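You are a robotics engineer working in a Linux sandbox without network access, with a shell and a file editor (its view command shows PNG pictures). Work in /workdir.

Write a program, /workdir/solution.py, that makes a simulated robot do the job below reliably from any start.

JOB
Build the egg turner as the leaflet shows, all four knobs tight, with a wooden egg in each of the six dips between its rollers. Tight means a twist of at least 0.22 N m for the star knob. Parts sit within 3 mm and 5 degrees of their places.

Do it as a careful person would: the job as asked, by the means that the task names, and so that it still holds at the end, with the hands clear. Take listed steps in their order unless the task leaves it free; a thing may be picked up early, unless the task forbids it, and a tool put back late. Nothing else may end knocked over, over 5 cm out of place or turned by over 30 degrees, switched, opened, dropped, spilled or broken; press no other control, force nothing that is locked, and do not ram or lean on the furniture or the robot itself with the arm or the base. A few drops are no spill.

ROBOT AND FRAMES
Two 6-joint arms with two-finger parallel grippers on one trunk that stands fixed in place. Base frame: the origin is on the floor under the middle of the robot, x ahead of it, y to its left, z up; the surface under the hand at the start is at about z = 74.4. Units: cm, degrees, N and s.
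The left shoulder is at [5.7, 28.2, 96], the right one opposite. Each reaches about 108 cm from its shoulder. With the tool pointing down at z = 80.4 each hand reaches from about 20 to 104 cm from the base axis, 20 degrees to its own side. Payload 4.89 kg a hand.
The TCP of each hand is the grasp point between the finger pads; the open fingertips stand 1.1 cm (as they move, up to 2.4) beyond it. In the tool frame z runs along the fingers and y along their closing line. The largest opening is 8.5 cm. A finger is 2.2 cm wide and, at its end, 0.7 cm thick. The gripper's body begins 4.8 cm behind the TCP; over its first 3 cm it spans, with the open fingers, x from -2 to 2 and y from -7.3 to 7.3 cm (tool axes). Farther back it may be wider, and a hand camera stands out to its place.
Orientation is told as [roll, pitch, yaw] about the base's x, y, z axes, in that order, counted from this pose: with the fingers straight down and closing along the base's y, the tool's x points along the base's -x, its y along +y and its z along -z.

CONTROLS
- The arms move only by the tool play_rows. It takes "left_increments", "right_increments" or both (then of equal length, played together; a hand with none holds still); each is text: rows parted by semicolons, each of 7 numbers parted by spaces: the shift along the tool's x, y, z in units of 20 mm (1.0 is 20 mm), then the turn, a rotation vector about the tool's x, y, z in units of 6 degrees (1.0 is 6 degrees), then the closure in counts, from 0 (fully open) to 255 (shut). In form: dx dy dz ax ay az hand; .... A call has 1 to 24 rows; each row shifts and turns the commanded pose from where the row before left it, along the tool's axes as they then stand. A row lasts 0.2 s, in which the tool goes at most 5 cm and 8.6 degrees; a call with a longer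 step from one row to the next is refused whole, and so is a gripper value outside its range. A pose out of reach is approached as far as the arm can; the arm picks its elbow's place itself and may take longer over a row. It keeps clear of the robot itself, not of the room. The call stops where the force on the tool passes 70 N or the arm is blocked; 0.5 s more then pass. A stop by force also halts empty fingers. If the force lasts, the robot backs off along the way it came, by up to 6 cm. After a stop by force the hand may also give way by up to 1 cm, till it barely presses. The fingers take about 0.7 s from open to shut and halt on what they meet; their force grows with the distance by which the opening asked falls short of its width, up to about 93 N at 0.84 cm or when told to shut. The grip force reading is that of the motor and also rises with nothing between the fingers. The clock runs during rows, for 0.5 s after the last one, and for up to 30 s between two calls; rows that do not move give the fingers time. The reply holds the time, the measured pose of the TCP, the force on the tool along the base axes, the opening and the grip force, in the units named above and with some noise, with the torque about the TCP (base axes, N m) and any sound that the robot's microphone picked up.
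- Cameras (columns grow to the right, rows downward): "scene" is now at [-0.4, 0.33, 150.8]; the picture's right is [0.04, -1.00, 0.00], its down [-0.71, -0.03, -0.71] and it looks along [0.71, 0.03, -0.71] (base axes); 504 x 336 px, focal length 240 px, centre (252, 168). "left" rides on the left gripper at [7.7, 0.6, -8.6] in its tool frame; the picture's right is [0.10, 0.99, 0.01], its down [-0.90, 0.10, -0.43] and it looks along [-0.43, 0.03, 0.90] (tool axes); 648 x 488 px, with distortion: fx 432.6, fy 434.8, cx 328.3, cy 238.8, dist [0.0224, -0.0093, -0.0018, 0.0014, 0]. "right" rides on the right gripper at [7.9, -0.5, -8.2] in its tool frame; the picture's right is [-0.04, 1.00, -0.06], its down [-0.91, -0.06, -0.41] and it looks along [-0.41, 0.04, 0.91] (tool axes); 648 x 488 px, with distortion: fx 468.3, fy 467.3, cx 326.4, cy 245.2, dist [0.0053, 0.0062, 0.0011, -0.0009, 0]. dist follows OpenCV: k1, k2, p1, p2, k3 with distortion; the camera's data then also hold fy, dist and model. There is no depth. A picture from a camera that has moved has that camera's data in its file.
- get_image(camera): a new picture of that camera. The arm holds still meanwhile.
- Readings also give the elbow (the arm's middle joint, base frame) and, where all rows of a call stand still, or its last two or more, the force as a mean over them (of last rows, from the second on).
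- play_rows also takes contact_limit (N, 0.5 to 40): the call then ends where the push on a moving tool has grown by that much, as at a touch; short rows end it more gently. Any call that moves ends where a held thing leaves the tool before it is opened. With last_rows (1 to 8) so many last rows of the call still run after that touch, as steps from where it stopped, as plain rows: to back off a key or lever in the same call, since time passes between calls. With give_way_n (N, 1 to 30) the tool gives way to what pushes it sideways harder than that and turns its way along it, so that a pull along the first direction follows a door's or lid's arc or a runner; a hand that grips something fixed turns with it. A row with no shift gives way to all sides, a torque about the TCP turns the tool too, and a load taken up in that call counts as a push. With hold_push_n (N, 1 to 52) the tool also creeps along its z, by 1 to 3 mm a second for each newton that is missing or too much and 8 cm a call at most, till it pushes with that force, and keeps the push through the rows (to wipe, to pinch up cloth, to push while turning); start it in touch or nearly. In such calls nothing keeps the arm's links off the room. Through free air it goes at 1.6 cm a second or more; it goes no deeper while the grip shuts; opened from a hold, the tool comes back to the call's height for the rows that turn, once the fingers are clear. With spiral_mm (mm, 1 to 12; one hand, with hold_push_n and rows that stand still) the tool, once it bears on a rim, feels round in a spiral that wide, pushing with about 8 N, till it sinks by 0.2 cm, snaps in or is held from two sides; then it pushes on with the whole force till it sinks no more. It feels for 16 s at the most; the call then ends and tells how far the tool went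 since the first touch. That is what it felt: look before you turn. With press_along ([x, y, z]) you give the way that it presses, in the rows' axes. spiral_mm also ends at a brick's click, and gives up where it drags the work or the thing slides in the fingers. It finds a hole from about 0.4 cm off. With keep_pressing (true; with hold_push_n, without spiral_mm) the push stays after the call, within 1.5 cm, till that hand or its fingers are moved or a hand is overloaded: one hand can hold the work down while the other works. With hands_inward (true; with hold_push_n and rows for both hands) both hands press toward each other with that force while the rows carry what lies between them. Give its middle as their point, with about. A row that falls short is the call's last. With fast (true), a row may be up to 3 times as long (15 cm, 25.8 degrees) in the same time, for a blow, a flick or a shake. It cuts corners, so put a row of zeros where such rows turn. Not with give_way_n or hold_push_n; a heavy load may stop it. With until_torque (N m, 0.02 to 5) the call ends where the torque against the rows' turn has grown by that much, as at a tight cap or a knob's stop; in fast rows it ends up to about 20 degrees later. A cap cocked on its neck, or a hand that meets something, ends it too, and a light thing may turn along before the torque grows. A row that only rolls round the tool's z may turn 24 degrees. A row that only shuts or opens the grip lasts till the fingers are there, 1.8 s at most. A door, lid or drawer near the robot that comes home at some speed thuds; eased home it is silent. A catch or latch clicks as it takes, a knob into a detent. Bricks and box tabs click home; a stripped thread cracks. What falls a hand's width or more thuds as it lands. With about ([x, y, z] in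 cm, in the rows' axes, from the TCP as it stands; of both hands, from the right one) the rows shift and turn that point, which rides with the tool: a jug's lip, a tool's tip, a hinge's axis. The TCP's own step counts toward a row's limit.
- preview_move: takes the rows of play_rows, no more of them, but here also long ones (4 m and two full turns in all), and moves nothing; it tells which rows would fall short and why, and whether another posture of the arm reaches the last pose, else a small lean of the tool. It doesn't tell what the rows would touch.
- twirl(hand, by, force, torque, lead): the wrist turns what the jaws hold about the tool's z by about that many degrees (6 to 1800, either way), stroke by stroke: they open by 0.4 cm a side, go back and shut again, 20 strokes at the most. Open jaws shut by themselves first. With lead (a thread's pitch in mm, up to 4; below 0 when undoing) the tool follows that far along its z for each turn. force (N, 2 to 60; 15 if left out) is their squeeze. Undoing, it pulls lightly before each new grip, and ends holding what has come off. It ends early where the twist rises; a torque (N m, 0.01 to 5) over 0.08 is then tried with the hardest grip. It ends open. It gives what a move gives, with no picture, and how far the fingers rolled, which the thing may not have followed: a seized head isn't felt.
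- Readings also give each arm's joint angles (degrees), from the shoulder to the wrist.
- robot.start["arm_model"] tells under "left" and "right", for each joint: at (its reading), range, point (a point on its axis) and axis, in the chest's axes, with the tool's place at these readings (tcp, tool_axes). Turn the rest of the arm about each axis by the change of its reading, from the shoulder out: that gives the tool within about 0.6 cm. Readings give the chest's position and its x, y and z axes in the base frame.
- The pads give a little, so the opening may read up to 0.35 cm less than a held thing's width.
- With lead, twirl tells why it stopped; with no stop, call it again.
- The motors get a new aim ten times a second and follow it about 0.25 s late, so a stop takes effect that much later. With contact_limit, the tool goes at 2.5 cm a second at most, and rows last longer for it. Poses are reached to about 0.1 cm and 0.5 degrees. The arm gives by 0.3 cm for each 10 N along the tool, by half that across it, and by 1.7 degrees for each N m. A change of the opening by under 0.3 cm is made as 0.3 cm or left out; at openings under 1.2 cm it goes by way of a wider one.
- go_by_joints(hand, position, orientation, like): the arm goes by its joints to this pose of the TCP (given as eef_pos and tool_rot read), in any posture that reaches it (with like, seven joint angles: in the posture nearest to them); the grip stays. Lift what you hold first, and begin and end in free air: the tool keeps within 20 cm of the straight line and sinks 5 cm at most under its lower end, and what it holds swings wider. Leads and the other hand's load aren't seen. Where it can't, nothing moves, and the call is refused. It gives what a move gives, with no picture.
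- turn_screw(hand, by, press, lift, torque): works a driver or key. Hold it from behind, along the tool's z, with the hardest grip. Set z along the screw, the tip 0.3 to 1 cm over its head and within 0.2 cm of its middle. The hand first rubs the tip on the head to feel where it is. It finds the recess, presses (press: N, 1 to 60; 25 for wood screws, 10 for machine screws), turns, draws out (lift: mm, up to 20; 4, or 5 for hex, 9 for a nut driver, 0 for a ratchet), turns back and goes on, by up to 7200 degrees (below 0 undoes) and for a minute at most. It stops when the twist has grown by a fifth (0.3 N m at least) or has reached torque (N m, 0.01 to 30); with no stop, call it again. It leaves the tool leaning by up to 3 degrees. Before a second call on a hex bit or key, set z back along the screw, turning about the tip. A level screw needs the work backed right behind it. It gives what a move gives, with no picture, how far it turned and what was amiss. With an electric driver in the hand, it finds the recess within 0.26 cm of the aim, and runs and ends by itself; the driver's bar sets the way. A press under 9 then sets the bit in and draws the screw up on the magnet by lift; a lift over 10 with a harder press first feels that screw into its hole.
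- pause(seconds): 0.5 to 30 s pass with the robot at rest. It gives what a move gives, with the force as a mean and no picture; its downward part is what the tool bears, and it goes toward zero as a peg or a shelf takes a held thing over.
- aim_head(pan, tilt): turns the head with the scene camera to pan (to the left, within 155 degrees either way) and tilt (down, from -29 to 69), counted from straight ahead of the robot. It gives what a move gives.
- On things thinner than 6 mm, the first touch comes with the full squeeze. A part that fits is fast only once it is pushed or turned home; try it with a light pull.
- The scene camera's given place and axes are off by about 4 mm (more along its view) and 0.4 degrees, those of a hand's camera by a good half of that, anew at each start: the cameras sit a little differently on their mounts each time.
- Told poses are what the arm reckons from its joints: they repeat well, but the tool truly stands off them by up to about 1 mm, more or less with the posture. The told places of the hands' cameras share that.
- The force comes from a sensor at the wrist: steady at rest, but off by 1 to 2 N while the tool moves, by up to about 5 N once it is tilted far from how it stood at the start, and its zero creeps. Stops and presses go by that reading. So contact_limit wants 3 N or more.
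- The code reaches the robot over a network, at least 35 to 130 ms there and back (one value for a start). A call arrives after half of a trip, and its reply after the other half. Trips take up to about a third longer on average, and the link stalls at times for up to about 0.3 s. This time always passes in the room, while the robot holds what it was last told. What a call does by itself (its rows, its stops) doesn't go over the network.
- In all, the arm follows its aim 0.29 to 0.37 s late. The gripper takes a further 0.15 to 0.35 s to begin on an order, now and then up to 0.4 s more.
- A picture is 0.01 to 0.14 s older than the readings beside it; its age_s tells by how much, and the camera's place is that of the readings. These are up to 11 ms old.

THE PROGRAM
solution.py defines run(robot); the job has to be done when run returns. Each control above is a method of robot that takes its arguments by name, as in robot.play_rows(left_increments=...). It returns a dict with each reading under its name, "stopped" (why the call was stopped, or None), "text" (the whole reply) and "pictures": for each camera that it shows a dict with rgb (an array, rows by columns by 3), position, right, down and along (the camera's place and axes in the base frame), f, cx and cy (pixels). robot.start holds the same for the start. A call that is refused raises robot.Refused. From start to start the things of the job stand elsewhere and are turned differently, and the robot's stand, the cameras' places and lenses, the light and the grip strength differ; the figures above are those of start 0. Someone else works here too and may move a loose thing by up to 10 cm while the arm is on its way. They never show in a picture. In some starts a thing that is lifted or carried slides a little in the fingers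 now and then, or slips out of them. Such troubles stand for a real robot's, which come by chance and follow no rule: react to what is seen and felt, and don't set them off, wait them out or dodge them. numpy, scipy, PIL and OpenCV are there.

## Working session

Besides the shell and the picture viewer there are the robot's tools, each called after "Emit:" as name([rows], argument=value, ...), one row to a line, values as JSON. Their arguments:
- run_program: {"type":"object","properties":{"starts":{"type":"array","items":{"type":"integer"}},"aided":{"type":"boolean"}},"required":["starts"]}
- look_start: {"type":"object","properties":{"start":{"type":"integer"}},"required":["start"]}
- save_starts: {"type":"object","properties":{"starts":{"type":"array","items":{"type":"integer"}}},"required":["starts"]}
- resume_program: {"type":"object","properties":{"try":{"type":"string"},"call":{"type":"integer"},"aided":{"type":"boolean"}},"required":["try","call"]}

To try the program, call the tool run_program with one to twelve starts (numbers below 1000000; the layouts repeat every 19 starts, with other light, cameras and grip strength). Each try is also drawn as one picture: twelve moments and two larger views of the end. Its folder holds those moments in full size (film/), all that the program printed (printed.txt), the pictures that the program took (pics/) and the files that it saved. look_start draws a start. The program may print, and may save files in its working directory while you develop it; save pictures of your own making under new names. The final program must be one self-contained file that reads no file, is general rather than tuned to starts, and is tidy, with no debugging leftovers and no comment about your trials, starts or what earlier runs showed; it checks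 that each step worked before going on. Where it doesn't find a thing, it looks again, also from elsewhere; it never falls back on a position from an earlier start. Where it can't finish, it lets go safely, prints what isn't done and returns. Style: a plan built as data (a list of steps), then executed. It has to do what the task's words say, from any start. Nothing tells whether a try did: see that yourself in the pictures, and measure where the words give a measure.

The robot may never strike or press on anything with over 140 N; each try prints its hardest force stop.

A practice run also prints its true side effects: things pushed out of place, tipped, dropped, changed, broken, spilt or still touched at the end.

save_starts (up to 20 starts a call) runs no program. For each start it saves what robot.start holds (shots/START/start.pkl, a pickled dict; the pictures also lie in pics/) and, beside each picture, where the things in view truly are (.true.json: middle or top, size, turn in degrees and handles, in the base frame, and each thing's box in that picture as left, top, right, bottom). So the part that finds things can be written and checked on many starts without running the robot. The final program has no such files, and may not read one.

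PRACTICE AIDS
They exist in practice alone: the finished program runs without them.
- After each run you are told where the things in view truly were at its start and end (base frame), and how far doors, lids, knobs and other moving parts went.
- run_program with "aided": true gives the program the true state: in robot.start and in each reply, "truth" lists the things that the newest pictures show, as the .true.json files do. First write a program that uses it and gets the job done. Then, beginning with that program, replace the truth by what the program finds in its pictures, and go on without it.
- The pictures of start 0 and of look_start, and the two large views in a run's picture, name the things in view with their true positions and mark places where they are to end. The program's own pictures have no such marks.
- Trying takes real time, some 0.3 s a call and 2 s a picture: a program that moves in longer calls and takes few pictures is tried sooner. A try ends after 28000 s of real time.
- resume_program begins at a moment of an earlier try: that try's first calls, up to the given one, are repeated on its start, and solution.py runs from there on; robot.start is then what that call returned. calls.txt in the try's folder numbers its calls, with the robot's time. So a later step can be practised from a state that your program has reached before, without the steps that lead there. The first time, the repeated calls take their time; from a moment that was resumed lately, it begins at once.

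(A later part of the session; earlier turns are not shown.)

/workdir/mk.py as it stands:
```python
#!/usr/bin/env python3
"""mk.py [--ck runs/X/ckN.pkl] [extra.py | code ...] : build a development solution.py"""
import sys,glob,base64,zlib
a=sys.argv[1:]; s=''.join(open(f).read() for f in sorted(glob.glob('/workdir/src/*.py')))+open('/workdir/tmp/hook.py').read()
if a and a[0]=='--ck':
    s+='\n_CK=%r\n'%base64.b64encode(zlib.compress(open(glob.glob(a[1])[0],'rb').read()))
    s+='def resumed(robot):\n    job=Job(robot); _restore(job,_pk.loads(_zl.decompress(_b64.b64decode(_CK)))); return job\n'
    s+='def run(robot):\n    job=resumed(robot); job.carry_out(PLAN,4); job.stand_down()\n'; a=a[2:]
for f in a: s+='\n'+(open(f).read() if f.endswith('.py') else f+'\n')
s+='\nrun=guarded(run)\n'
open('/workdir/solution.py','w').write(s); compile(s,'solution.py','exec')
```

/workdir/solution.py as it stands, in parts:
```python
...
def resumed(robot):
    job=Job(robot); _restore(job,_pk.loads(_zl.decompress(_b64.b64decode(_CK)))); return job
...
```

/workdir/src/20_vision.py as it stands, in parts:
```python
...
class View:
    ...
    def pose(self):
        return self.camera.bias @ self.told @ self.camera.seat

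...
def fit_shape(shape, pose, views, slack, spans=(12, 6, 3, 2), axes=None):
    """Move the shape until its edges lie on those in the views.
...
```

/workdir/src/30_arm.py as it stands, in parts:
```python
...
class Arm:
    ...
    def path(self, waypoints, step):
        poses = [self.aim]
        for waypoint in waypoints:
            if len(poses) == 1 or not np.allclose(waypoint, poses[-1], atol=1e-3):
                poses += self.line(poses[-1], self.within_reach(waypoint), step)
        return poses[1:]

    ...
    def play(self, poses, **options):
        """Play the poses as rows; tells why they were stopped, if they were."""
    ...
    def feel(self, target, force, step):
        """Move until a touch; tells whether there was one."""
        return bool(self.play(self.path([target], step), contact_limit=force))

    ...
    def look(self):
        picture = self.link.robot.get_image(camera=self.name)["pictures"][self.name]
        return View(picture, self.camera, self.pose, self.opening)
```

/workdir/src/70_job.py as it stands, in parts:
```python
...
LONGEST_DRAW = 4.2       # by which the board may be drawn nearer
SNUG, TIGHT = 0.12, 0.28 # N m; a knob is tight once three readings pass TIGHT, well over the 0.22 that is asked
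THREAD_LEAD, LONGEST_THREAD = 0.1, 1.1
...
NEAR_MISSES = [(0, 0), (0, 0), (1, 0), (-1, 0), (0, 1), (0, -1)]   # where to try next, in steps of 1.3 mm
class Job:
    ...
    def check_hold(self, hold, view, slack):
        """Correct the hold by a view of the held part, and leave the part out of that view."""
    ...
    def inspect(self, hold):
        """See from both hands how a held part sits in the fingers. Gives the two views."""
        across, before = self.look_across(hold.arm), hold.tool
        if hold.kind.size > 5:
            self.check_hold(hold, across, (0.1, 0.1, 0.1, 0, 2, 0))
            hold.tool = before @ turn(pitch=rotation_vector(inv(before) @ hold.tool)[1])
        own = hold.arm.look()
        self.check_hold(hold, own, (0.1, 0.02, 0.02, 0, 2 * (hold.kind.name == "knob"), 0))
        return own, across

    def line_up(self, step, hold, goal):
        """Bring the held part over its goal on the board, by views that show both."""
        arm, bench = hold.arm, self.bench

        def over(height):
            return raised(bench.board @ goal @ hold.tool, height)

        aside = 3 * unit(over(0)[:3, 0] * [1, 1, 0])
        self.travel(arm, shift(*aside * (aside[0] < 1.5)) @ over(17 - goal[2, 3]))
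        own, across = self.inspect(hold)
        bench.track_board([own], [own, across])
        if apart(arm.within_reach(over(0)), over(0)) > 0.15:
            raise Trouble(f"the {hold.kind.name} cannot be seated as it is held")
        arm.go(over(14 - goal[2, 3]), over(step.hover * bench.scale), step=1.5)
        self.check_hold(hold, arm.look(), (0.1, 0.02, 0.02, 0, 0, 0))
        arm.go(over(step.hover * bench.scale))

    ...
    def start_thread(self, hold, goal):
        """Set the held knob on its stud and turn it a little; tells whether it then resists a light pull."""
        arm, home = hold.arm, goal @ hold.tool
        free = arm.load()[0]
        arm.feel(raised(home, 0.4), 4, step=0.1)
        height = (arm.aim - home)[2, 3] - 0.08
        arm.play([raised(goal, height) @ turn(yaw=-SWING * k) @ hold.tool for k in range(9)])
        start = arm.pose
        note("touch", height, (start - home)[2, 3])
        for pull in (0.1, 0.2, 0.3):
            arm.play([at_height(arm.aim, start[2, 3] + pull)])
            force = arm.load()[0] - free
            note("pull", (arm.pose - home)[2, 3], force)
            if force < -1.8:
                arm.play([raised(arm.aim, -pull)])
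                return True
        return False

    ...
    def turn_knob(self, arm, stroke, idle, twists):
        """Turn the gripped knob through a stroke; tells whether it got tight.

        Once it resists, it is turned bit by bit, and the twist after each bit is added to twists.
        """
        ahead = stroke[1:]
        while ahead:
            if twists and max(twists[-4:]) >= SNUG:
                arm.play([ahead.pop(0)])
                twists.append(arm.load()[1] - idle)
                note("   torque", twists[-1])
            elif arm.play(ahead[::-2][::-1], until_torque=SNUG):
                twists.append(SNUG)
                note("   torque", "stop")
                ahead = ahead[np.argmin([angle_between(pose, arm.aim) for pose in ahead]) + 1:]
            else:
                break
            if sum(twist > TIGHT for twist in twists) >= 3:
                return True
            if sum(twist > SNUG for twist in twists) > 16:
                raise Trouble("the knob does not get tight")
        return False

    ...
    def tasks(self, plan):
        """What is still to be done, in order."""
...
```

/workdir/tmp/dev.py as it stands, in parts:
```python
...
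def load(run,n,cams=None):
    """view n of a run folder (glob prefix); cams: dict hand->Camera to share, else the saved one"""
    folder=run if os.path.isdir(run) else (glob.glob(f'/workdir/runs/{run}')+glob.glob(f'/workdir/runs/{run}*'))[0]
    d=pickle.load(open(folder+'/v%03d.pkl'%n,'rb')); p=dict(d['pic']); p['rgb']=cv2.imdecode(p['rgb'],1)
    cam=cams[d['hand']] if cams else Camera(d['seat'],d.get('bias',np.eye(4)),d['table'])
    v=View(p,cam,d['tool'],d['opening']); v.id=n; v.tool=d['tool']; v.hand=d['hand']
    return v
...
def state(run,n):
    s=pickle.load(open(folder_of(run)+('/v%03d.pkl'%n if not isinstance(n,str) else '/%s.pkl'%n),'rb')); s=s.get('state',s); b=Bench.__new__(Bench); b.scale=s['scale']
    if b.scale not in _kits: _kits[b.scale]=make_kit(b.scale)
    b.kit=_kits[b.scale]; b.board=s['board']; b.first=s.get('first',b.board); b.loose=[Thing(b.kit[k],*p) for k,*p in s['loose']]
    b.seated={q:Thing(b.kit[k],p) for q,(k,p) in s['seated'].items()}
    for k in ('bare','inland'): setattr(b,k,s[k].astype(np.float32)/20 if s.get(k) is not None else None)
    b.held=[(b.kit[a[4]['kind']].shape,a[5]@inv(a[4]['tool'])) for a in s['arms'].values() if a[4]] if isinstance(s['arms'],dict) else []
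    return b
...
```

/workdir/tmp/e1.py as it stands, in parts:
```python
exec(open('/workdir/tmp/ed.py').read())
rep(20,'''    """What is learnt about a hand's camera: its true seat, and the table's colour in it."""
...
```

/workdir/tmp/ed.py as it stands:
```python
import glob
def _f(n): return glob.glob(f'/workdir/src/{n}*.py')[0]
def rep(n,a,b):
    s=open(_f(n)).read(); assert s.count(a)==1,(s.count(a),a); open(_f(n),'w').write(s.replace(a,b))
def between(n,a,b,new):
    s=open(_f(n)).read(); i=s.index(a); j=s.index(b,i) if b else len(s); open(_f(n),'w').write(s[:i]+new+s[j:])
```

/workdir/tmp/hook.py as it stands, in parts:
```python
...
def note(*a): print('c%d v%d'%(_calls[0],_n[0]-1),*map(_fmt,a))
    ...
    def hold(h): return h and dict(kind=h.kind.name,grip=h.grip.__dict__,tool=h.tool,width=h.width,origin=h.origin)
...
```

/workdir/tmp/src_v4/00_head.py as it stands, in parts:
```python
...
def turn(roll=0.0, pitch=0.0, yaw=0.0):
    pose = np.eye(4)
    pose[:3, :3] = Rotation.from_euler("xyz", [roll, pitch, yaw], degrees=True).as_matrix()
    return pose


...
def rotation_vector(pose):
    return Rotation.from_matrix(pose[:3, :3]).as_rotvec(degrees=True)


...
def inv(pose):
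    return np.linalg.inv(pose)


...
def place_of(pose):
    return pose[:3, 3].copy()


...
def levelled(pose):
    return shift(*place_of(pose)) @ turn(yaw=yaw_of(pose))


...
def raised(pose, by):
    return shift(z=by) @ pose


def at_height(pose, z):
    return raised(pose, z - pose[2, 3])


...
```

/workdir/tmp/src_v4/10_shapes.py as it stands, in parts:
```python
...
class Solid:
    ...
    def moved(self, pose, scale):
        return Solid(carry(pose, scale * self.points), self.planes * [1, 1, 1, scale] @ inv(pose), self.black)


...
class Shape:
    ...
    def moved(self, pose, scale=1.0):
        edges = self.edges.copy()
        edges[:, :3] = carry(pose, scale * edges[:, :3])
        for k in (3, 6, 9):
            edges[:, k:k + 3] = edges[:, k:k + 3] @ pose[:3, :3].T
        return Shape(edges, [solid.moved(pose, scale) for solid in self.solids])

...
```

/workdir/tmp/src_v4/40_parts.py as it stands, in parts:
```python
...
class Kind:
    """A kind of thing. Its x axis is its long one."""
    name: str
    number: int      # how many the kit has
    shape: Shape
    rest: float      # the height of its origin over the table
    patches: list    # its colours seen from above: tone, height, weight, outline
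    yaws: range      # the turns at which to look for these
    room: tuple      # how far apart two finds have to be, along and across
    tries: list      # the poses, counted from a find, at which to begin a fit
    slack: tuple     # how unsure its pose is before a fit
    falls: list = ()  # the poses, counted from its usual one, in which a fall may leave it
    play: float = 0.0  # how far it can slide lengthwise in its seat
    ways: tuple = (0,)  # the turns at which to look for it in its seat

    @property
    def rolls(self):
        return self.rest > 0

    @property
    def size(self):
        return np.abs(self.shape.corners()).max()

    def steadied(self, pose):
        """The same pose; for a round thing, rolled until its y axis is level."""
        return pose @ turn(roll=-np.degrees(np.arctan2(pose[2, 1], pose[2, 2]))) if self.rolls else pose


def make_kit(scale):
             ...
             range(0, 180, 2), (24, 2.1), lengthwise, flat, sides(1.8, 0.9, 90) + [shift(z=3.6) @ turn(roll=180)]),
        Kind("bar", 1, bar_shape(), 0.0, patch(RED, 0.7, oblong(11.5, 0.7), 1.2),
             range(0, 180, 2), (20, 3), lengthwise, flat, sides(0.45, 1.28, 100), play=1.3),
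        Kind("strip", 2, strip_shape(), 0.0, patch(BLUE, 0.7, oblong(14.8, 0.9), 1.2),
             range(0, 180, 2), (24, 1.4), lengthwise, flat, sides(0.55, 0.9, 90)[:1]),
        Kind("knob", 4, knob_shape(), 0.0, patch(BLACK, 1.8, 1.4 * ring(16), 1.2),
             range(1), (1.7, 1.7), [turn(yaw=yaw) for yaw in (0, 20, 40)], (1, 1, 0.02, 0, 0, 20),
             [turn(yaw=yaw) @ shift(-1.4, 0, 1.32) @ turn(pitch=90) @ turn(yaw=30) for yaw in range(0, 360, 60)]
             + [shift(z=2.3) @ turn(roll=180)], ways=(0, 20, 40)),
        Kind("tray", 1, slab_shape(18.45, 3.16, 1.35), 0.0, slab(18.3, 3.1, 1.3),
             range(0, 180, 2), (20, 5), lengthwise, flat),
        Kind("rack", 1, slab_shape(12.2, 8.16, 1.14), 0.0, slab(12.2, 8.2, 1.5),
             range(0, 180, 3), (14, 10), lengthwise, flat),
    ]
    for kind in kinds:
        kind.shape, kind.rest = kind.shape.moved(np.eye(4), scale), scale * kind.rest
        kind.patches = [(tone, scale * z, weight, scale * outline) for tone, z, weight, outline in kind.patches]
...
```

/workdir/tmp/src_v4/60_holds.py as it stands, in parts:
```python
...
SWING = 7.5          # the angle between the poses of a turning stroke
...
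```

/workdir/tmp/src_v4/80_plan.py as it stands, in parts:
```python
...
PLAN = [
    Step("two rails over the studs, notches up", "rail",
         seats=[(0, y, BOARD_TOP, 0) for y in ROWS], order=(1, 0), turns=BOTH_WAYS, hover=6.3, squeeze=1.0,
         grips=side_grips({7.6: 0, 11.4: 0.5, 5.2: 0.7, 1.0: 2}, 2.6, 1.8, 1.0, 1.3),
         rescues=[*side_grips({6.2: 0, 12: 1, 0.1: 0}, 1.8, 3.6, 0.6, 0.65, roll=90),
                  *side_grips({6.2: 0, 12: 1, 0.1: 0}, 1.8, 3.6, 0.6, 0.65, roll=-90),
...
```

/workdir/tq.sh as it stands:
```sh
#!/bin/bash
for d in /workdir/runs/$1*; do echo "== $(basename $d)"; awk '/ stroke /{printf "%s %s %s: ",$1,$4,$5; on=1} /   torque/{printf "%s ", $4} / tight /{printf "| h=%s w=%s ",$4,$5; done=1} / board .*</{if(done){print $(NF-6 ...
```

Emit:
resume_program(try="031_start95", call=284)

```text
start 95: the program ran to its end; ended at 740 s after 118 calls; force stops 0; side effects: none; picture: runs/034_start95/film.png
truly, at the start (base frame, cm): turner base board middle [85.4, 1.0, 78.0], turned -97.0 degrees; notched rail middle [83.2, 50.5, 76.1], turned -17.0 degrees; blue keeper strip middle [89.8, 33.1, 74.9], turned 1.0 degrees; notched rail middle [77.3, 38.6, 76.1], turned 16.0 degrees; blue keeper strip middle [83.9, 26.0, 74.9], turned -6.0 degrees; red push bar middle [85.2, 21.0, 76.0], turned -10.0 degrees; beech roller middle [80.7, -21.3, 77.1], turned -73.0 degrees; beech roller middle [82.6, -27.3, 77.1], turned -73.0 degrees; beech roller middle [84.4, -33.2, 77.1], turned -73.0 degrees; beech roller middle [86.2, -39.2, 77.1], turned -73.0 degrees; white wooden egg middle [64.5, 15.0, 76.9], turned 110.0 degrees; white wooden egg middle [64.4, 9.1, 76.9], turned 89.0 degrees; white wooden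 egg middle [64.3, 3.1, 76.9], turned -66.0 degrees; white wooden egg middle [64.1, -3.0, 76.9], turned -96.0 degrees; white wooden egg middle [64.0, -9.0, 76.9], turned 109.0 degrees; white wooden egg middle [63.8, -15.0, 76.9], turned -88.0 degrees
truly, at the end (base frame, cm): turner base board middle [81.8, 2.0, 78.0], turned -96.0 degrees; notched rail middle [88.5, 1.3, 77.9], turned -96.0 degrees; blue keeper strip middle [72.4, 3.0, 80.2], turned 84.0 degrees; notched rail middle [72.3, 3.0, 77.9], turned -96.0 degrees; blue keeper strip middle [88.5, 1.4, 80.2], turned -96.0 degrees; red push bar middle [85.2, 21.0, 76.0], turned -10.0 degrees; beech roller middle [82.3, 10.9, 79.0], turned -96.0 degrees; beech roller middle [81.2, -1.0, 79.0], turned -96.0 degrees; beech roller middle [81.9, 5.0, 79.0], turned -96.0 degrees; beech roller middle [80.7, -7.0, 79.0], turned -96.0 degrees; white wooden egg middle [64.5, 15.0, 76.9], turned 110.0 degrees; white wooden egg middle [64.4, 9.1, 76.9], turned 89.0 degrees; white wooden egg middle [64.3, 3.1, 76.9], turned -66.0 degrees; white wooden egg middle [64.1, -3.0, 76.9], turned -96.0 degrees; white wooden egg middle [64.0, -9.0, 76.9], turned 109.0 degrees; white wooden egg middle [63.8, -15.0, 76.9], turned -88.0 degrees
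```

```bash
cd /workdir; d=$(ls -d runs/* | tail -1); echo $d; cut -c1-140 $d/printed.txt | grep -v "^ *$" | grep -v torque; ./tq.sh $(basename $d); cut -c1-125 $d/log.txt | awk 'NR>58' | cut -d' ' -f1,3,12-30 | head -50
```

```text
runs/034_start95
c284 v86 == CHECKPOINT tighten knob clock 499.60 18:33
c284 v86 stroke left 25 <0.00 0.00 3.46 | 0.00 0.00 0.00> -1.42 0.64
c291 v88 board 0.81 0.77 119 <-0.02 -0.02 0.00 | 0.00 0.00 0.02>
c297 v88 width 2.52 2.57
c395 v88 tight 0.04 2.56 0.01
c399 v88 OFF COURSE right <-0.04 0.04 0.78 | 0.20 0.00 0.00> [69.90 [12.41 -0.25 -0.12 -18.81]]
c402 v89 board 0.93 0.84 177 <-0.06 0.03 0.00 | 0.00 0.00 0.15>
c402 v89    seat roller [-9.30 -1.40] True 0.93 110 <-0.01 0.01 0.04 | 0.00 0.72 0.07>
c402 v89    seat roller [-3.10 -1.40] True 0.92 115 <0.16 0.06 0.06 | -0.00 0.88 -0.05>
c402 v89    seat roller [3.10 -1.40] True 0.94 117 <0.09 -0.00 0.05 | -0.00 0.59 -0.23>
c402 v89    seat roller [9.30 -1.40] True 0.93 120 <0.16 0.01 0.03 | 0.00 0.29 -0.48>
== 034_start95
c284 left 25: stop .05 -.19 -.15 .05 stop .10 .11 .19 .06 .26 .45 .41 .41 | h=.04 w=2.56 <-.06 .03 .15>
c345 play_ F [1.34 -0.53 1.46] T [0.03 0.02 -0.04] w 2.56 36.0 other [-1.90
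c346 play_ 5.80] F [3.60 -3.10 0.70] T [0.68 -0.01 -0.14] w 2.56 36.2 
c347 play_ F [-4.80 5.40 7.20] T [-0.61 -0.05 0.15] w 2.52 36.1 other [-1.70 
c348 pause F [-2.53 2.64 5.07] T [-0.73 -0.01 0.06] w 2.52 35.7 other [-1.80 0
c349 pause F [-1.72 2.65 4.75] T [-0.91 0.05 -0.01] w 2.52 35.4 other [-2.50 -
c350 pause F [-1.34 2.55 4.46] T [-0.85 0.05 0.01] w 2.52 35.5 other [-2.70 -0
c351 play_ F [-1.20 -2.00 2.10] T [-0.28 -0.22 0.13] w 2.52 34.9 other [-2.40
c352 pause F [-2.05 0.85 3.02] T [0.55 -0.24 -0.21] w 2.52 35.6 other [-2.40 
c353 pause F [-2.02 0.31 2.63] T [0.71 -0.20 -0.23] w 2.52 35.7 other [-2.10 
c354 pause F [-1.98 -0.16 2.07] T [0.77 0.07 -0.23] w 2.52 35.3 other [-1.80 
c355 play_ F [-2.00 0.70 1.50] T [0.86 -0.04 0.13] w 2.52 35.1 other [-1.20 0
c356 pause F [-1.68 -0.46 0.88] T [0.89 -0.07 -0.22] w 2.52 35.1 other [-1.8
c357 pause F [1.20 -0.77 1.15] T [0.86 0.08 -0.07] w 2.52 35.0 other [-1.30
c358 pause F [0.72 0.10 0.98] T [0.93 -0.13 -0.25] w 2.52 34.8 other [-2.10
c359 play_ F [-2.60 -0.50 0.80] T [-1.00 0.06 0.10] w 2.52 35.5 other [-2.30
c360 pause F [-2.60 -0.28 1.17] T [0.20 0.28 0.25] w 2.52 35.5 other [-1.00
c361 pause F [-2.55 -0.56 0.94] T [-1.01 0.17 -0.05] w 2.52 35.1 other [-2.
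c362 pause F [-2.82 -0.64 0.74] T [0.96 -0.15 -0.13] w 2.52 35.1 other [-1.
c363 play_ -11.40] F [0.70 -0.40 1.20] T [1.01 -0.19 -0.29] w 2.52 35.5
c364 play_ F [3.00 0.20 0.80] T [0.90 0.01 0.36] w 2.52 35.1 other [-1.10 0
c365 pause F [0.51 -0.11 0.91] T [-0.69 -0.20 -0.02] w 2.52 35.4 other [-2
c366 pause F [0.32 0.62 0.90] T [-0.90 0.37 0.17] w 2.52 34.3 other [-2.00
c367 pause F [-0.15 0.62 0.80] T [-0.80 0.15 0.05] w 2.52 35.2 other [-2.6
c368 play_ F [-0.10 0.70 1.10] T [-0.89 0.49 0.30] w 2.52 35.1 other [-2.2
c369 pause F [1.21 0.00 0.95] T [-0.29 0.53 0.40] w 2.52 35.7 other [-1.20 
c370 pause F [0.70 0.29 0.78] T [0.47 -0.43 -0.22] w 2.52 35.3 other [-2.50
c371 pause F [0.26 0.49 0.79] T [0.77 -0.40 0.06] w 2.52 34.8 other [-2.00 
c372 play_ F [-1.00 -1.00 0.90] T [-0.64 0.00 0.28] w 2.52 34.9 other [-3.0
c373 pause F [0.92 0.09 0.72] T [-0.09 -0.03 -0.13] w 2.52 35.2 other [-3.0
c374 pause F [-2.37 0.29 1.08] T [-0.34 0.45 0.44] w 2.52 35.3 other [-1.40
c375 pause F [-2.96 0.02 1.06] T [-0.65 0.62 0.18] w 2.52 36.0 other [-2.10 
c376 play_ F [4.00 0.60 0.90] T [0.20 0.27 0.59] w 2.52 35.7 other [-0.80 0
c377 pause F [-0.54 0.21 1.17] T [0.22 -0.62 0.04] w 2.52 35.6 other [-2.10
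c378 pause F [-1.51 0.80 1.31] T [-0.53 0.05 0.06] w 2.52 35.9 other [-2.50
c379 pause F [-2.24 1.87 1.52] T [0.62 -0.67 0.00] w 2.52 35.8 other [-0.90 
c380 play_ F [-3.70 2.80 2.40] T [-0.56 0.50 0.46] w 2.52 35.9 other [-2.30 
c381 pause F [-0.56 2.74 1.47] T [0.52 -0.32 0.42] w 2.56 35.5 other [-1.00 
c382 pause F [-0.86 2.68 1.41] T [-0.51 1.02 0.33] w 2.56 35.8 other [-2.20 
c383 pause F [-0.94 2.88 1.40] T [0.22 -0.61 -0.07] w 2.52 35.8 other [-2.90
c384 play_ F [3.50 1.30 0.70] T [-0.24 0.29 0.71] w 2.56 36.2 other [-1.10 0
c385 pause F [-1.74 0.86 1.44] T [-0.12 -0.47 0.61] w 2.56 35.6 other [-0.8
c386 pause F [-2.10 1.03 1.63] T [0.33 -0.80 0.35] w 2.56 35.6 other [-1.10
c387 pause F [-2.34 0.79 1.67] T [0.43 -0.95 0.29] w 2.56 36.5 other [-1.30
c388 play_ F [-0.60 2.30 1.10] T [0.19 -0.98 0.63] w 2.56 35.9 other [-1.00
c389 pause F [-0.90 2.03 0.72] T [0.36 -1.07 0.53] w 2.56 35.7 other [-0.60
c390 pause F [-0.86 2.25 0.54] T [-0.21 0.58 0.43] w 2.56 36.2 other [-0.40 
c391 pause F [-0.97 2.75 0.56] T [-0.26 1.20 0.17] w 2.56 36.3 other [-2.00 
c392 play_ F [4.40 2.40 0.60] T [-0.39 0.66 0.69] w 2.56 36.4 other [-0.80 0
c393 pause F [0.54 2.57 0.21] T [0.24 -0.90 0.60] w 2.56 35.9 other [-0.80 0
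c394 pause F [-0.27 2.95 0.50] T [0.21 -0.51 0.31] w 2.56 36.1 other [-1.90 
```

```bash
cd /workdir && for d in runs/031*; do echo -n "$(basename $d): "; awk '/ touch /{printf " | %s",$4} / pull /{printf " %s",($5<-1.8?"OK":".")}' $d/printed.txt | cut -c1-200; echo; done; for d in runs/031*; do echo -n "$(basename $d): "; awk '/CHECKPOINT/{k=($6=="knob")} /in hand/{if(k)printf " %s",$5}' $d/printed.txt | cut -c1-150; echo; done; grep -l spiral runs/*/solution.py
```

```text
031_start102:  | 0.80 . . . | 0.83 . . . | 0.92 . . . | 0.74 OK | 0.45 OK | 0.41 . OK | 0.44 . OK

031_start103:  | 0.46 . OK | 0.48 . OK | 0.52 . . . | 0.78 OK | 0.42 OK

031_start104:  | 0.68 . . . | 0.44 . OK | 0.48 . OK | 0.71 . . . | 0.59 . OK | 0.68 . . . | 0.68 . . . | 0.71 . . . | 0.60 OK

031_start105:  | 0.45 OK | 0.48 OK | 0.66 . . . | 0.39 . OK | 0.37 . OK

031_start106:  | 0.49 . OK | 0.57 OK | 0.46 . OK | 0.51 . OK

031_start107:  | 0.80 . . . | 0.45 OK | 0.63 . . . | 0.32 OK | 0.35 OK | 0.67 OK

031_start111:  | 0.51 . OK | 0.68 . . . | 0.45 OK | 0.50 OK | 0.54 . OK

031_start112:  | 0.68 OK | 0.65 OK | 0.63 OK | 0.62 OK

031_start95:  | 0.58 OK | 0.64 OK | 0.64 . OK | 0.58 OK

031_start96:  | 0.78 . . . | 0.45 OK | 0.50 . OK | 0.38 OK | 0.45 . OK

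031_start97:  | 0.66 . OK | 0.62 . OK | 0.85 . . . | 0.66 OK | 0.88 . OK

031_start99:  | 0.93 . . . | 0.90 . . . | 0.95 . . . | 0.96 . . . | 0.98 . . . | 1.01 . . . | 0.49 . OK | 0.90 . . . | 0.88 . . . | 0.91 . . . | 0.92 . . . | 0.92 . . . | 0.92 . . . | 0.84 . . . | 0.83 . . . | 0.8

031_start102:  0.76 0.96 0.99 0.93 0.91 0.97 0.92 0.93 0.91 0.90 0.91 1.00 0.67 0.73

031_start103:  0.75 0.79 0.45 0.57 0.48 0.56 0.60 0.62 0.50 0.41

031_start104:  0.97 0.96 1.00 0.98 0.88 0.93 0.73 0.86 0.94 0.88 0.90 0.95 0.91 0.95 0.91 0.78 0.89 0.93

031_start105:  0.50 0.49 0.38 0.47 0.96 0.91 0.96 0.90 0.90 0.95

031_start106:  0.95 0.91 0.84 0.88 1.00 0.96 0.41 0.45

031_start107:  0.71 0.73 0.88 0.97 0.43 0.93 0.67 0.89 0.39 0.51 0.50 0.56

031_start111:  0.58 0.90 0.54 0.82 0.51 0.90 0.54 0.51 0.44 0.37 0.32 0.26

031_start112:  0.87 0.92 0.44 0.60 0.74 0.66 0.76 0.89

031_start95:  1.00 0.97 0.43 0.45 0.70 0.94 0.94 0.95

031_start96:  0.58 0.75 0.53 0.88 0.60 0.55 0.44 0.72 0.95 0.87

031_start97:  0.78 0.80 0.69 0.57 0.56 0.84 0.87 0.89 0.50 0.45

031_start99:  0.43 0.58 0.41 0.57 0.56 0.44 0.53 0.60 0.64 0.64 0.70 0.68 0.88 0.67 0.73 0.76 0.61 0.75 0.61 0.62 0.74 0.72 0.56 0.59 0.71 0.52 0.73 0.70 0.69 0.74
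```

```bash
cd /workdir && cat > tmp/e2.py <<'E'
exec(open('/workdir/tmp/ed.py').read())
rep(70,"SNUG, TIGHT = 0.12, 0.28 # N m; a knob is tight once three readings pass TIGHT, well over the 0.22 that is asked",
"SNUG = 0.12              # N m at which a knob begins to bear\nTIGHT = 0.28             # N m; the mean of four readings has to pass it, well over the 0.22 that is asked")
rep(70,'''            if sum(twist > TIGHT for twist in twists) >= 3:
                return True
            if sum(twist > SNUG for twist in twists) > 16:''','''            if sum(twists[-4:]) / 4 > TIGHT:
                return True
            if sum(torque > SNUG for torque in twists) > 20:''')
E
python3 tmp/e2.py; cat > tmp/x6.py <<'E'
def start_thread(self, hold, goal):
        arm, home = hold.arm, goal @ hold.tool
        free = arm.load()[0]
        arm.feel(raised(home, 0.4), 4, step=0.1)
        note("felt", inv(home)@arm.pose); arm.look()
        arm.play([arm.aim]*2, hold_push_n=8, spiral_mm=4)
        print(arm.link.reply['text'][:700])
        arm.aim=arm.pose
        note("spiral", inv(home)@arm.pose, arm.load()); arm.look()
        goal=arm.pose@inv(hold.tool); goal=levelled(goal)
        arm.play([goal @ turn(yaw=-SWING * k) @ hold.tool for k in range(9)])
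        start = arm.pose
        note("touch", (start - home)[2, 3])
        for pull in (0.1, 0.2, 0.3,.4,.5):
            arm.play([at_height(arm.aim, start[2, 3] + pull)])
            force = arm.load()[0] - free
            note("pull", (arm.pose - home)[2, 3], force)
            if force < -1.8:
                arm.play([raised(arm.aim, -pull)])
                return True
        return False
def run(robot):
    job=resumed(robot); del NEAR_MISSES[2:]
    task,step,seat=next(job.tasks(PLAN))
    step.lower=start_thread
    try: task(job,step,seat)
    except Trouble as t: print(t)
E
./mk.py --ck runs/031_start99/ck216.pkl tmp/x6.py
```

```text
(no output)
```

Emit:
resume_program(try="031_start99", call=216)

```text
start 99: the program ran to its end; ended at 472 s after 35 calls; force stops 0; side effects: none; picture: runs/035_start99/film.png
truly, at the start (base frame, cm): turner base board middle [86.7, 13.0, 77.5], turned -88.0 degrees; notched rail middle [80.4, 59.2, 75.6], turned -13.0 degrees; blue keeper strip middle [76.3, 45.1, 74.3], turned 8.0 degrees; notched rail middle [78.4, 49.6, 75.6], turned 10.0 degrees; blue keeper strip middle [74.5, 37.3, 74.3], turned 13.0 degrees; red push bar middle [83.4, 32.9, 75.3], turned 0.0 degrees; beech roller middle [89.9, -13.8, 76.5], turned -81.0 degrees; beech roller middle [90.9, -20.4, 76.5], turned -81.0 degrees; beech roller middle [92.0, -27.0, 76.5], turned -81.0 degrees; beech roller middle [93.0, -33.6, 76.5], turned -81.0 degrees; white wooden egg middle [66.4, 28.0, 76.3], turned -88.0 degrees; white wooden egg middle [66.8, 21.6, 76.3], turned 82.0 degrees; white wooden egg middle [67.2, 15.1, 76.3], turned 94.0 degrees; white wooden egg middle [67.6, 8.7, 76.3], turned 84.0 degrees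; white wooden egg middle [67.2, 2.2, 76.3], turned 87.0 degrees; white wooden egg middle [68.4, -4.2, 76.3], turned 100.0 degrees
truly, at the end (base frame, cm): turner base board middle [83.8, 13.1, 77.5], turned -87.0 degrees; notched rail middle [73.7, 12.6, 77.4], turned -87.0 degrees; blue keeper strip middle [90.9, 13.4, 79.9], turned -87.0 degrees; notched rail middle [91.0, 13.4, 77.4], turned -87.0 degrees; blue keeper strip middle [73.7, 12.6, 79.9], turned -87.0 degrees; red push bar middle [83.4, 32.9, 75.3], turned 0.0 degrees; beech roller middle [84.1, 3.4, 78.6], turned -87.0 degrees; beech roller middle [83.2, 22.8, 78.6], turned -87.0 degrees; beech roller middle [83.5, 16.2, 78.6], turned -87.0 degrees; beech roller middle [83.8, 9.9, 78.6], turned -87.0 degrees; white wooden egg middle [66.4, 28.0, 76.3], turned -88.0 degrees; white wooden egg middle [66.8, 21.6, 76.3], turned 82.0 degrees; white wooden egg middle [67.2, 15.1, 76.3], turned 94.0 degrees; white wooden egg middle [67.6, 8.7, 76.3], turned 84.0 degrees; white wooden egg middle [67.2, 2.2, 76.3], turned 87.0 degrees; white wooden egg middle [68.4, -4.2, 76.3], turned 100.0 degrees
```

```bash
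cd /workdir; d=$(ls -d runs/* | tail -1); echo $d; cut -c1-400 $d/printed.txt | grep -v "^ *$" | grep -v "^right_\|^left_\|^chest\|seat roller"; cut -c1-175 $d/log.txt | grep -v pause | tail -22
```

```text
runs/035_start99
c216 v64 == CHECKPOINT mount knob clock 416.60 18:54
c216 v64 hold knob [-13.50 6.90 6.50 0] left <-0.09 0.15 3.56 | -0.00 -6.00 -60.00> 0.44 None
c218 v65 follow knob 0.96 47 <-0.12 0.21 -0.00 | 0.00 0.00 0.81>
c220 v66 follow knob 0.91 43 <-0.03 0.02 -0.00 | 0.00 0.00 -0.06>
c223 v66 width 2.69 2.76
c227 v68 in hand 0.44 23 <-0.01 -0.00 -0.00 | 0.00 0.56 0.00>
c227 v68 board 0.84 0.69 136 <0.04 0.02 0.00 | 0.00 0.00 0.05>
c229 v69 in hand 0.54 23 <0.10 0.00 0.00 | 0.00 0.00 0.00>
c234 v69 felt <-0.08 0.07 -0.89 | 0.00 -0.00 0.04>
c236 v70 REPLY play_rows stopped in row 2 (left hand): it sank and bears again, or is held from two sides; the commanded pose is now the measured one []
clock: 451.9
left joints allow a turn about the tool's z 
c239 v70 spiral <0.13 0.04 -0.73 | -0.01 0.10 -0.06> [1.20 0.00]
c241 v71 touch 0.68
c245 v71 pull 0.69 -2.10
c251 v72 board 0.93 0.82 268 <0.01 -0.01 0.00 | 0.00 0.00 -0.04>
c251 v72    seat knob [-13.50 6.90] True 0.98 45 <0.08 -0.12 0.68 | 0.00 0.00 90.26>
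c217 420.0 play_ l 9 [66.63 -16.54 88.47] [0.00 -6.00 -25.10] F [0.20 0.50 0.40] T [-0.05 0.02 0.00] w 8.53 0.0 
c219 422.2 play_ l 6 [66.52 -16.46 80.92] [-0.10 -6.00 -24.70] F [0.10 -0.20 0.50] T [0.04 0.00 0.02] w 3.81 0.0 
c221 423.4 play_ l 1 [66.44 -16.45 80.40] [-0.10 -6.00 -24.70] F [0.90 -0.20 1.10] T [0.05 0.13 0.02] w 3.81 0.4 
c222 426.1 play_ l 9 conta=6 [66.46 -16.51 77.39] [-0.10 -6.00 -24.20] F [0.20 0.10 0.90] T [0.01 0.04 0.02] w 3.81 0.0 
c223 427.9 play_ l 1 [66.46 -16.51 77.40] [-0.10 -6.00 -24.20] F [0.32 0.06 1.12] T [-0.04 0.08 0.02] w 2.69 78.9 
c224 429.5 play_ l 4 [66.48 -16.45 80.46] [-0.10 -6.00 -24.20] F [0.40 -0.10 0.40] T [0.01 0.05 -0.01] w 2.69 79.0 
c225 434.3 play_ l 20 [86.88 27.42 94.39] [0.00 -6.00 2.90] F [0.60 -0.10 0.40] T [0.02 0.08 0.01] w 2.69 78.4 
c228 437.3 play_ l 7 [89.93 27.48 86.03] [0.00 -6.00 2.90] F [0.50 0.20 0.50] T [-0.02 0.07 0.03] w 2.69 78.4 
c230 438.5 play_ l 1 [90.03 27.51 86.00] [0.00 -6.00 2.90] F [0.80 0.00 0.60] T [0.01 0.12 0.03] w 2.69 78.9 
c234 445.3 play_ l 15 conta=4 [90.06 27.52 85.05] [0.00 -6.00 2.90] F [0.40 -0.30 0.70] T [0.04 0.11 0.01] w 2.69 79.1 row 14 (left hand): the force on the tool changed by as 
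c236 451.9 play_ l 2 hold_=8 spira=4 [89.87 27.48 84.86] [0.00 -5.90 3.00] F [-1.65 0.72 7.89] T [0.03 0.06 0.00] w 2.69 79.6 row 2 (left hand): it sank and bears again, or is
c241 458.1 play_ l 9 [90.03 27.77 84.83] [0.00 -5.90 -56.90] F [1.60 3.60 1.60] T [0.11 0.04 0.03] w 2.69 78.8 
c242 459.1 play_ l 1 [90.02 27.76 84.84] [0.00 -5.90 -57.00] F [2.00 3.80 -0.90] T [0.06 0.03 0.01] w 2.69 79.3 
c246 463.5 play_ l 1 [90.02 27.75 84.83] [0.00 -5.80 -57.00] F [1.90 3.30 0.80] T [0.12 0.11 0.01] w 2.69 79.1 
c247 465.3 play_ l 1 [90.02 27.76 84.84] [0.00 -5.90 -57.00] F [0.67 0.10 0.75] T [0.04 0.05 0.01] w 3.37 0.0 
c248 466.9 play_ l 4 [89.97 27.55 88.83] [0.00 -5.90 -57.00] F [0.60 0.40 0.20] T [-0.04 0.08 -0.02] w 3.37 0.1 
c249 469.2 play_ l 4 [89.95 27.58 93.78] [0.00 -5.90 -57.00] F [0.50 0.70 0.30] T [-0.08 0.04 -0.01] w 8.53 0.0 
c250 471.8 play_ l 9 [73.85 12.57 102.72] [-0.20 -14.10 3.10] F [0.50 -0.30 0.30] T [0.04 0.07 0.02] w 8.53 0.0 
```

```bash
cd /workdir && cat > tmp/u4.py <<'E'
exec(open('/workdir/tmp/dev.py').read())
R={}
for f in sorted(glob.glob('/workdir/runs/031*')):
    run=os.path.basename(f); L=open(f+'/printed.txt').read().split('\n'); first=False
    for l in L:
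        if 'CHECKPOINT' in l: first='mount knob' in l
        if first and 'in hand' in l:
            first=False; n=int(l.split()[1][1:]); v=load(run,n); b=state(run,n)
            s=pickle.load(open(f+'/v%03d.pkl'%n,'rb'))['state']; h=s['arms'][v.hand][4]
            shape=b.kit['knob'].shape.moved(inv(h['tool'])); out=[]
            for sl in ((0.1,0.02,0.02,0,2,0),(0.1,0.05,0.06,0,1,2),(.3,.3,.3,0,0,5)):
                fit=fit_shape(shape,v.tool,[v],sl); d=inv(v.tool)@fit.pose
                foot=place_of(d@inv(h['tool'])-inv(h['tool']))
                out.append('%.2f %5.2f %5.2f %5.2f p%4.1f y%4.1f'%(fit.support,*foot,*rotation_vector(d)[1:]))
            print(run[9:].ljust(3),v.hand[0],*out,sep=' | ')
E
python3 tmp/u4.py
```

```text
102 | l | 0.76  0.05  0.01  0.01 p-1.0 y 0.0 | 0.83  0.09  0.01 -0.02 p-0.4 y-0.1 | 0.89  0.23 -0.01 -0.20 p-0.0 y-0.3
102 | l | 0.91 -0.02 -0.00 -0.00 p 0.4 y-0.0 | 0.90 -0.02 -0.00 -0.01 p 0.2 y-0.1 | 0.84 -0.02 -0.00 -0.01 p 0.0 y-0.2
102 | r | 0.91 -0.06  0.01  0.00 p-0.6 y 0.0 | 0.89 -0.02  0.01 -0.04 p-0.3 y-0.3 | 0.91  0.05  0.01 -0.11 p 0.0 y-0.4
102 | r | 0.67  0.01 -0.00  0.00 p 0.4 y 0.0 | 0.79 -0.01 -0.02  0.02 p 0.2 y 0.1 | 0.72 -0.06 -0.02  0.10 p-0.0 y 0.1
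103 | l | 0.75  0.03 -0.00  0.00 p-0.0 y-0.0 | 0.73  0.00 -0.01  0.03 p-0.2 y 0.1 | 0.80 -0.06 -0.01  0.11 p 0.0 y 0.2
103 | l | 0.45  0.00 -0.01 -0.00 p 0.2 y-0.0 | 0.48 -0.00 -0.03 -0.00 p 0.1 y 0.2 | 0.48 -0.00 -0.04 -0.00 p-0.0 y 0.3
103 | r | 0.48  0.20 -0.00  0.00 p 1.6 y-0.0 | 0.50  0.12 -0.00  0.05 p 0.3 y-0.2 | 0.52  0.02  0.00  0.16 p 0.0 y-0.0
103 | r | 0.50 -0.03  0.01 -0.00 p 0.2 y 0.0 | 0.50 -0.03  0.03 -0.01 p 0.1 y-0.0 | 0.50 -0.01  0.04 -0.04 p-0.0 y 0.0
104 | l | 0.97 -0.10 -0.02 -0.00 p-0.3 y-0.0 | 1.00 -0.06 -0.05 -0.04 p-0.0 y-0.2 | 1.00 -0.02 -0.05 -0.09 p-0.0 y 0.3
104 | l | 0.88  0.08 -0.02  0.00 p 0.9 y-0.0 | 0.89  0.06 -0.06  0.01 p 0.3 y 0.2 | 0.89  0.07 -0.07 -0.00 p-0.0 y-0.0
104 | r | 0.73 -0.06 -0.00  0.00 p-0.5 y 0.0 | 0.91 -0.01 -0.02 -0.05 p 0.0 y 0.4 | 0.98  0.12 -0.03 -0.20 p-0.0 y 0.8
104 | r | 0.90 -0.04 -0.00  0.00 p-0.1 y-0.0 | 0.90 -0.04 -0.01  0.00 p-0.1 y 0.1 | 0.91 -0.06 -0.01  0.02 p 0.0 y 0.2
105 | l | 0.50  0.06 -0.00  0.00 p 0.8 y-0.0 | 0.90  0.05 -0.11  0.04 p 0.2 y 0.5 | 0.95  0.01 -0.12  0.10 p-0.0 y 0.4
105 | l | 0.38  0.00 -0.00  0.00 p 0.2 y 0.0 | 0.77  0.01 -0.10  0.02 p 0.1 y 0.4 | 0.83 -0.07 -0.14  0.13 p 0.0 y 0.7
105 | r | 0.96  0.05 -0.01 -0.01 p 0.5 y 0.0 | 0.96  0.06 -0.02 -0.02 p 0.4 y-0.0 | 1.00  0.10 -0.03 -0.08 p 0.0 y 0.1
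105 | r | 0.90  0.03 -0.00  0.00 p 0.5 y-0.0 | 0.90  0.03 -0.01  0.00 p 0.3 y-0.0 | 0.90  0.03 -0.01 -0.00 p-0.0 y-0.0
106 | l | 0.95 -0.01 -0.00 -0.00 p 0.4 y 0.0 | 0.94 -0.01 -0.00 -0.01 p 0.2 y-0.2 | 0.94 -0.00 -0.00 -0.02 p-0.0 y-0.3
106 | r | 0.84  0.08  0.01  0.00 p 0.7 y-0.0 | 0.94  0.04  0.03  0.06 p 0.1 y-0.0 | 0.95 -0.01  0.04  0.13 p-0.0 y-0.7
106 | r | 1.00 -0.00  0.02 -0.01 p 0.5 y 0.0 | 0.99 -0.00  0.02 -0.01 p 0.2 y 0.2 | 1.00  0.00  0.02 -0.02 p 0.0 y 0.2
106 | r | 0.41 -0.00  0.01 -0.00 p-0.1 y-0.0 | 0.57 -0.00  0.06  0.00 p 0.2 y-0.1 | 0.50  0.19  0.06 -0.35 p-0.0 y-0.0
107 | l | 0.71 -0.11 -0.01  0.00 p-1.2 y-0.0 | 0.88 -0.05 -0.03 -0.04 p-0.1 y 0.3 | 1.00  0.13 -0.06 -0.24 p-0.0 y 0.6
107 | l | 0.43  0.01 -0.01  0.00 p 0.3 y-0.0 | 0.76  0.04 -0.09 -0.01 p 0.3 y 0.1 | 0.77  0.13 -0.11 -0.13 p 0.0 y 1.0
107 | r | 0.39 -0.03  0.00  0.00 p-0.6 y-0.0 | 0.72 -0.02  0.08  0.02 p-0.2 y-0.7 | 0.77 -0.11  0.11  0.13 p-0.0 y-1.2
107 | r | 0.50  0.02  0.01  0.00 p 0.1 y-0.0 | 0.49  0.01  0.03  0.00 p 0.0 y-0.2 | 0.71 -0.15  0.05  0.26 p 0.0 y-0.3
111 | l | 0.58 -0.12 -0.02  0.00 p-1.0 y-0.0 | 0.62 -0.10 -0.04 -0.02 p-0.3 y-0.3 | 0.66 -0.01 -0.04 -0.18 p 0.0 y 0.5
111 | l | 0.54 -0.01 -0.01 -0.00 p 0.1 y-0.0 | 0.55 -0.01 -0.03 -0.01 p 0.1 y 0.1 | 0.53  0.01 -0.03 -0.04 p 0.0 y 0.0
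111 | r | 0.34  0.14  0.00  0.00 p 1.0 y-0.0 | 0.44  0.07  0.03  0.05 p 0.2 y-0.4 | 0.48 -0.02  0.05  0.17 p 0.0 y-0.8
111 | r | 0.28  0.11  0.00  0.00 p 1.0 y-0.0 | 0.49  0.09  0.05  0.05 p 0.3 y-0.8 | 0.47  0.05  0.08  0.08 p 0.0 y-1.0
111 | r | 0.44 -0.11  0.00 -0.00 p-0.4 y-0.0 | 0.39 -0.08  0.01 -0.02 p-0.1 y-0.2 | 0.40 -0.13  0.07  0.08 p 0.0 y-0.8
111 | r | 0.32  0.01  0.00 -0.00 p 0.3 y-0.0 | 0.35  0.02  0.07  0.01 p 0.2 y-0.2 | 0.35  0.01  0.10  0.04 p-0.0 y-0.9
112 | l | 0.87  0.03  0.00  0.01 p 0.3 y 0.0 | 0.95 -0.01  0.02  0.06 p-0.1 y-0.1 | 0.95 -0.05  0.02  0.12 p-0.0 y-0.2
112 | l | 0.44  0.11  0.02  0.00 p 0.7 y 0.0 | 0.48  0.10  0.04  0.02 p 0.4 y-0.1 | 0.48  0.07  0.05  0.05 p 0.0 y 0.2
112 | r | 0.74  0.13 -0.00  0.01 p 0.7 y 0.0 | 0.74  0.08 -0.00  0.05 p 0.2 y-0.0 | 0.76  0.05 -0.00  0.09 p 0.0 y-0.2
112 | r | 0.61  0.07  0.01  0.00 p 0.5 y 0.0 | 0.73  0.05  0.01  0.04 p 0.1 y-0.1 | 0.68  0.03  0.01  0.07 p 0.0 y-0.2
95  | l | 1.00  0.03  0.02 -0.00 p 0.7 y-0.0 | 1.00  0.04  0.04 -0.02 p 0.3 y-0.2 | 1.00  0.06  0.05 -0.06 p-0.0 y-0.5
95  | l | 0.43  0.00  0.01 -0.00 p 0.3 y-0.0 | 0.54  0.00  0.05  0.00 p-0.0 y-0.0 | 0.60 -0.05  0.07  0.10 p-0.0 y 0.1
95  | r | 0.70  0.07  0.01  0.00 p 0.3 y-0.0 | 0.73  0.03  0.02  0.03 p-0.0 y-0.2 | 0.72 -0.06  0.02  0.13 p 0.0 y-0.6
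95  | r | 0.94  0.00  0.02  0.00 p 0.0 y 0.0 | 0.95 -0.02  0.04  0.02 p-0.2 y-0.3 | 0.94 -0.05  0.04  0.06 p 0.0 y-0.4
96  | l | 0.58  0.03  0.01 -0.00 p 0.5 y-0.0 | 0.58  0.02  0.03  0.01 p 0.2 y-0.2 | 0.80 -0.10  0.04  0.23 p 0.0 y-0.7
96  | l | 0.60  0.05  0.00  0.00 p 0.1 y 0.0 | 0.60  0.05  0.01  0.01 p 0.0 y-0.2 | 0.71 -0.11  0.02  0.27 p-0.0 y-0.8
96  | r | 0.44  0.04  0.00  0.00 p 0.3 y-0.0 | 0.48  0.02  0.04  0.02 p 0.1 y-0.7 | 0.47  0.00  0.07  0.05 p 0.0 y-0.6
96  | r | 0.95  0.03  0.00  0.00 p-0.0 y-0.0 | 0.98  0.01  0.01  0.03 p-0.0 y-0.0 | 0.94 -0.02  0.01  0.07 p 0.0 y 0.2
97  | l | 0.78  0.09 -0.01  0.01 p 0.8 y 0.0 | 0.82  0.06 -0.02  0.05 p 0.4 y 0.1 | 0.84  0.02 -0.02  0.09 p 0.0 y 0.5
97  | l | 0.69  0.03 -0.01 -0.00 p 0.8 y 0.0 | 0.67  0.03 -0.01 -0.02 p 0.5 y 0.3 | 0.67  0.05 -0.01 -0.05 p 0.0 y 1.3
97  | r | 0.56 -0.17  0.00  0.03 p-2.4 y 0.0 | 0.63 -0.11  0.00 -0.03 p-1.1 y-0.2 | 0.75  0.10  0.02 -0.30 p-0.0 y 0.3
97  | r | 0.50  0.01 -0.01 -0.00 p 0.6 y 0.0 | 0.51  0.00 -0.05  0.00 p 0.2 y-0.0 | 0.52 -0.04 -0.06  0.08 p-0.0 y-0.1
99  | l | 0.43 -0.03 -0.01 -0.00 p 0.3 y-0.0 | 0.57 -0.04 -0.05  0.01 p-0.1 y-0.0 | 0.84 -0.20 -0.04  0.28 p-0.0 y 0.4
99  | l | 0.57 -0.01 -0.01  0.00 p 0.1 y 0.0 | 0.88 -0.04 -0.01  0.06 p-0.2 y 0.0 | 0.90 -0.12  0.00  0.18 p-0.0 y 0.3
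99  | l | 0.53  0.12 -0.01  0.00 p 0.5 y 0.0 | 0.52  0.09 -0.02  0.03 p 0.1 y 0.1 | 1.00 -0.12 -0.01  0.39 p-0.0 y-0.2
99  | l | 0.49 -0.00 -0.01 -0.00 p 0.1 y 0.0 | 0.49 -0.00 -0.03  0.01 p-0.1 y 0.0 | 0.95 -0.21 -0.03  0.34 p-0.0 y-0.9
99  | l | 0.46  0.02  0.01  0.00 p-0.2 y 0.0 | 0.50 -0.07 -0.01  0.02 p-0.5 y 0.2 | 0.86 -0.25 -0.00  0.29 p-0.0 y 0.6
99  | l | 0.40  0.02 -0.00  0.00 p 0.1 y 0.0 | 0.52  0.06  0.00  0.04 p 0.1 y-0.2 | 0.98 -0.20 -0.02  0.32 p-0.0 y 0.0
99  | l | 0.56  0.01 -0.01  0.00 p 0.1 y-0.0 | 0.75  0.00 -0.03  0.07 p-0.4 y 0.5 | 1.00 -0.17 -0.01  0.30 p-0.0 y-0.3
99  | l | 0.40  0.11  0.00  0.00 p 0.9 y-0.0 | 0.53  0.05 -0.05  0.05 p 0.1 y 0.0 | 0.95 -0.23 -0.02  0.34 p-0.0 y-0.4
99  | l | 0.46  0.02 -0.01  0.00 p 0.4 y-0.0 | 0.50  0.01 -0.03  0.01 p 0.0 y 0.3 | 0.95 -0.18 -0.03  0.32 p-0.0 y-0.5
```

```bash
cd /workdir && cat > tmp/e3.py <<'E'
exec(open('/workdir/tmp/ed.py').read())
rep(40,'''    ways: tuple = (0,)  # the turns at which to look for it in its seat
''','''    ways: tuple = (0,)  # the turns at which to look for it in its seat
    held: tuple = (0.1, 0.02, 0.02, 0, 0, 0)  # how unsure its pose in the fingers is
''')
rep(40,"ways=(0, 20, 40)),","ways=(0, 20, 40), held=(0.15, 0.06, 0.1, 0, 0, 0)),")
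rep(70,'''self.check_hold(hold, own, (0.1, 0.02, 0.02, 0, 2 * (hold.kind.name == "knob"), 0))''','''self.check_hold(hold, own, hold.kind.held)''')
rep(70,'''self.check_hold(hold, arm.look(), (0.1, 0.02, 0.02, 0, 0, 0))''','''self.check_hold(hold, arm.look(), Kind.held)''')
rep(70,'''        height = (arm.aim - home)[2, 3] - 0.08
        arm.play([raised(goal, height) @ turn(yaw=-SWING * k) @ hold.tool for k in range(9)])
        start = arm.pose
        note("touch", height, (start - home)[2, 3])
''','''        note("felt", (arm.aim - home)[2, 3])
        if (arm.aim - home)[2, 3] > 0.7 * self.bench.scale:  # it bears on the stud's end
            arm.play([arm.aim] * 2, hold_push_n=8, spiral_mm=4)
            note("spiral", inv(home) @ arm.pose)
        arm.play([raised(goal, -0.08) @ turn(yaw=-SWING * k) @ inv(goal) @ arm.aim for k in range(9)])
        start = arm.pose
        note("touch", (start - home)[2, 3])
''')
E
python3 tmp/e3.py; grep -n -B12 -A6 "no strip was found" runs/031_start97/printed.txt | grep -v "seat " | cut -c1-220
```

```text
86-c177 v52 in hand 1.00 121 <0.03 -0.05 0.10 | -0.00 -0.13 -0.00>
87-c178 v53 in hand 0.61 28 <0.05 -0.00 0.00 | -0.00 0.00 0.00>
88-c178 v53 board 0.91 0.97 89 <0.02 0.04 0.00 | 0.00 0.00 0.01>
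89-c180 v54 in hand 0.60 28 <-0.01 0.01 -0.00 | 0.00 0.00 0.00>
90-c182 v54 lowered True 0.05
91-c187 v55 board 0.89 0.89 340 <-0.00 0.01 0.00 | 0.00 0.00 0.03>
97-c187 v55 == CHECKPOINT mount strip clock 378.50 17:10
98:Setback: no strip was found that can be taken.
99-c187 v55 == CHECKPOINT take_stock strip clock 378.50 17:10
100-c205 v63 board 0.92 0.94 640 <0.01 -0.02 0.00 | 0.00 0.00 0.02>
101-c211 v66 board 0.90 0.91 892 <0.01 0.02 0.00 | 0.00 0.00 0.00>
108-c211 v66 stock [[strip 0.76 True <86.74 42.22 74.14 | -14.96 0.05 7.29>]] 14
109-c211 v66 == CHECKPOINT mount strip clock 413.90 17:11
110:Setback: no strip was found that can be taken.
111-c211 v66 == CHECKPOINT take_stock strip clock 413.90 17:11
112-c229 v74 board 0.92 0.94 603 <-0.04 0.01 0.00 | 0.00 0.00 -0.01>
113-c235 v77 board 0.90 0.89 891 <0.03 -0.02 0.00 | 0.00 0.00 -0.01>
```

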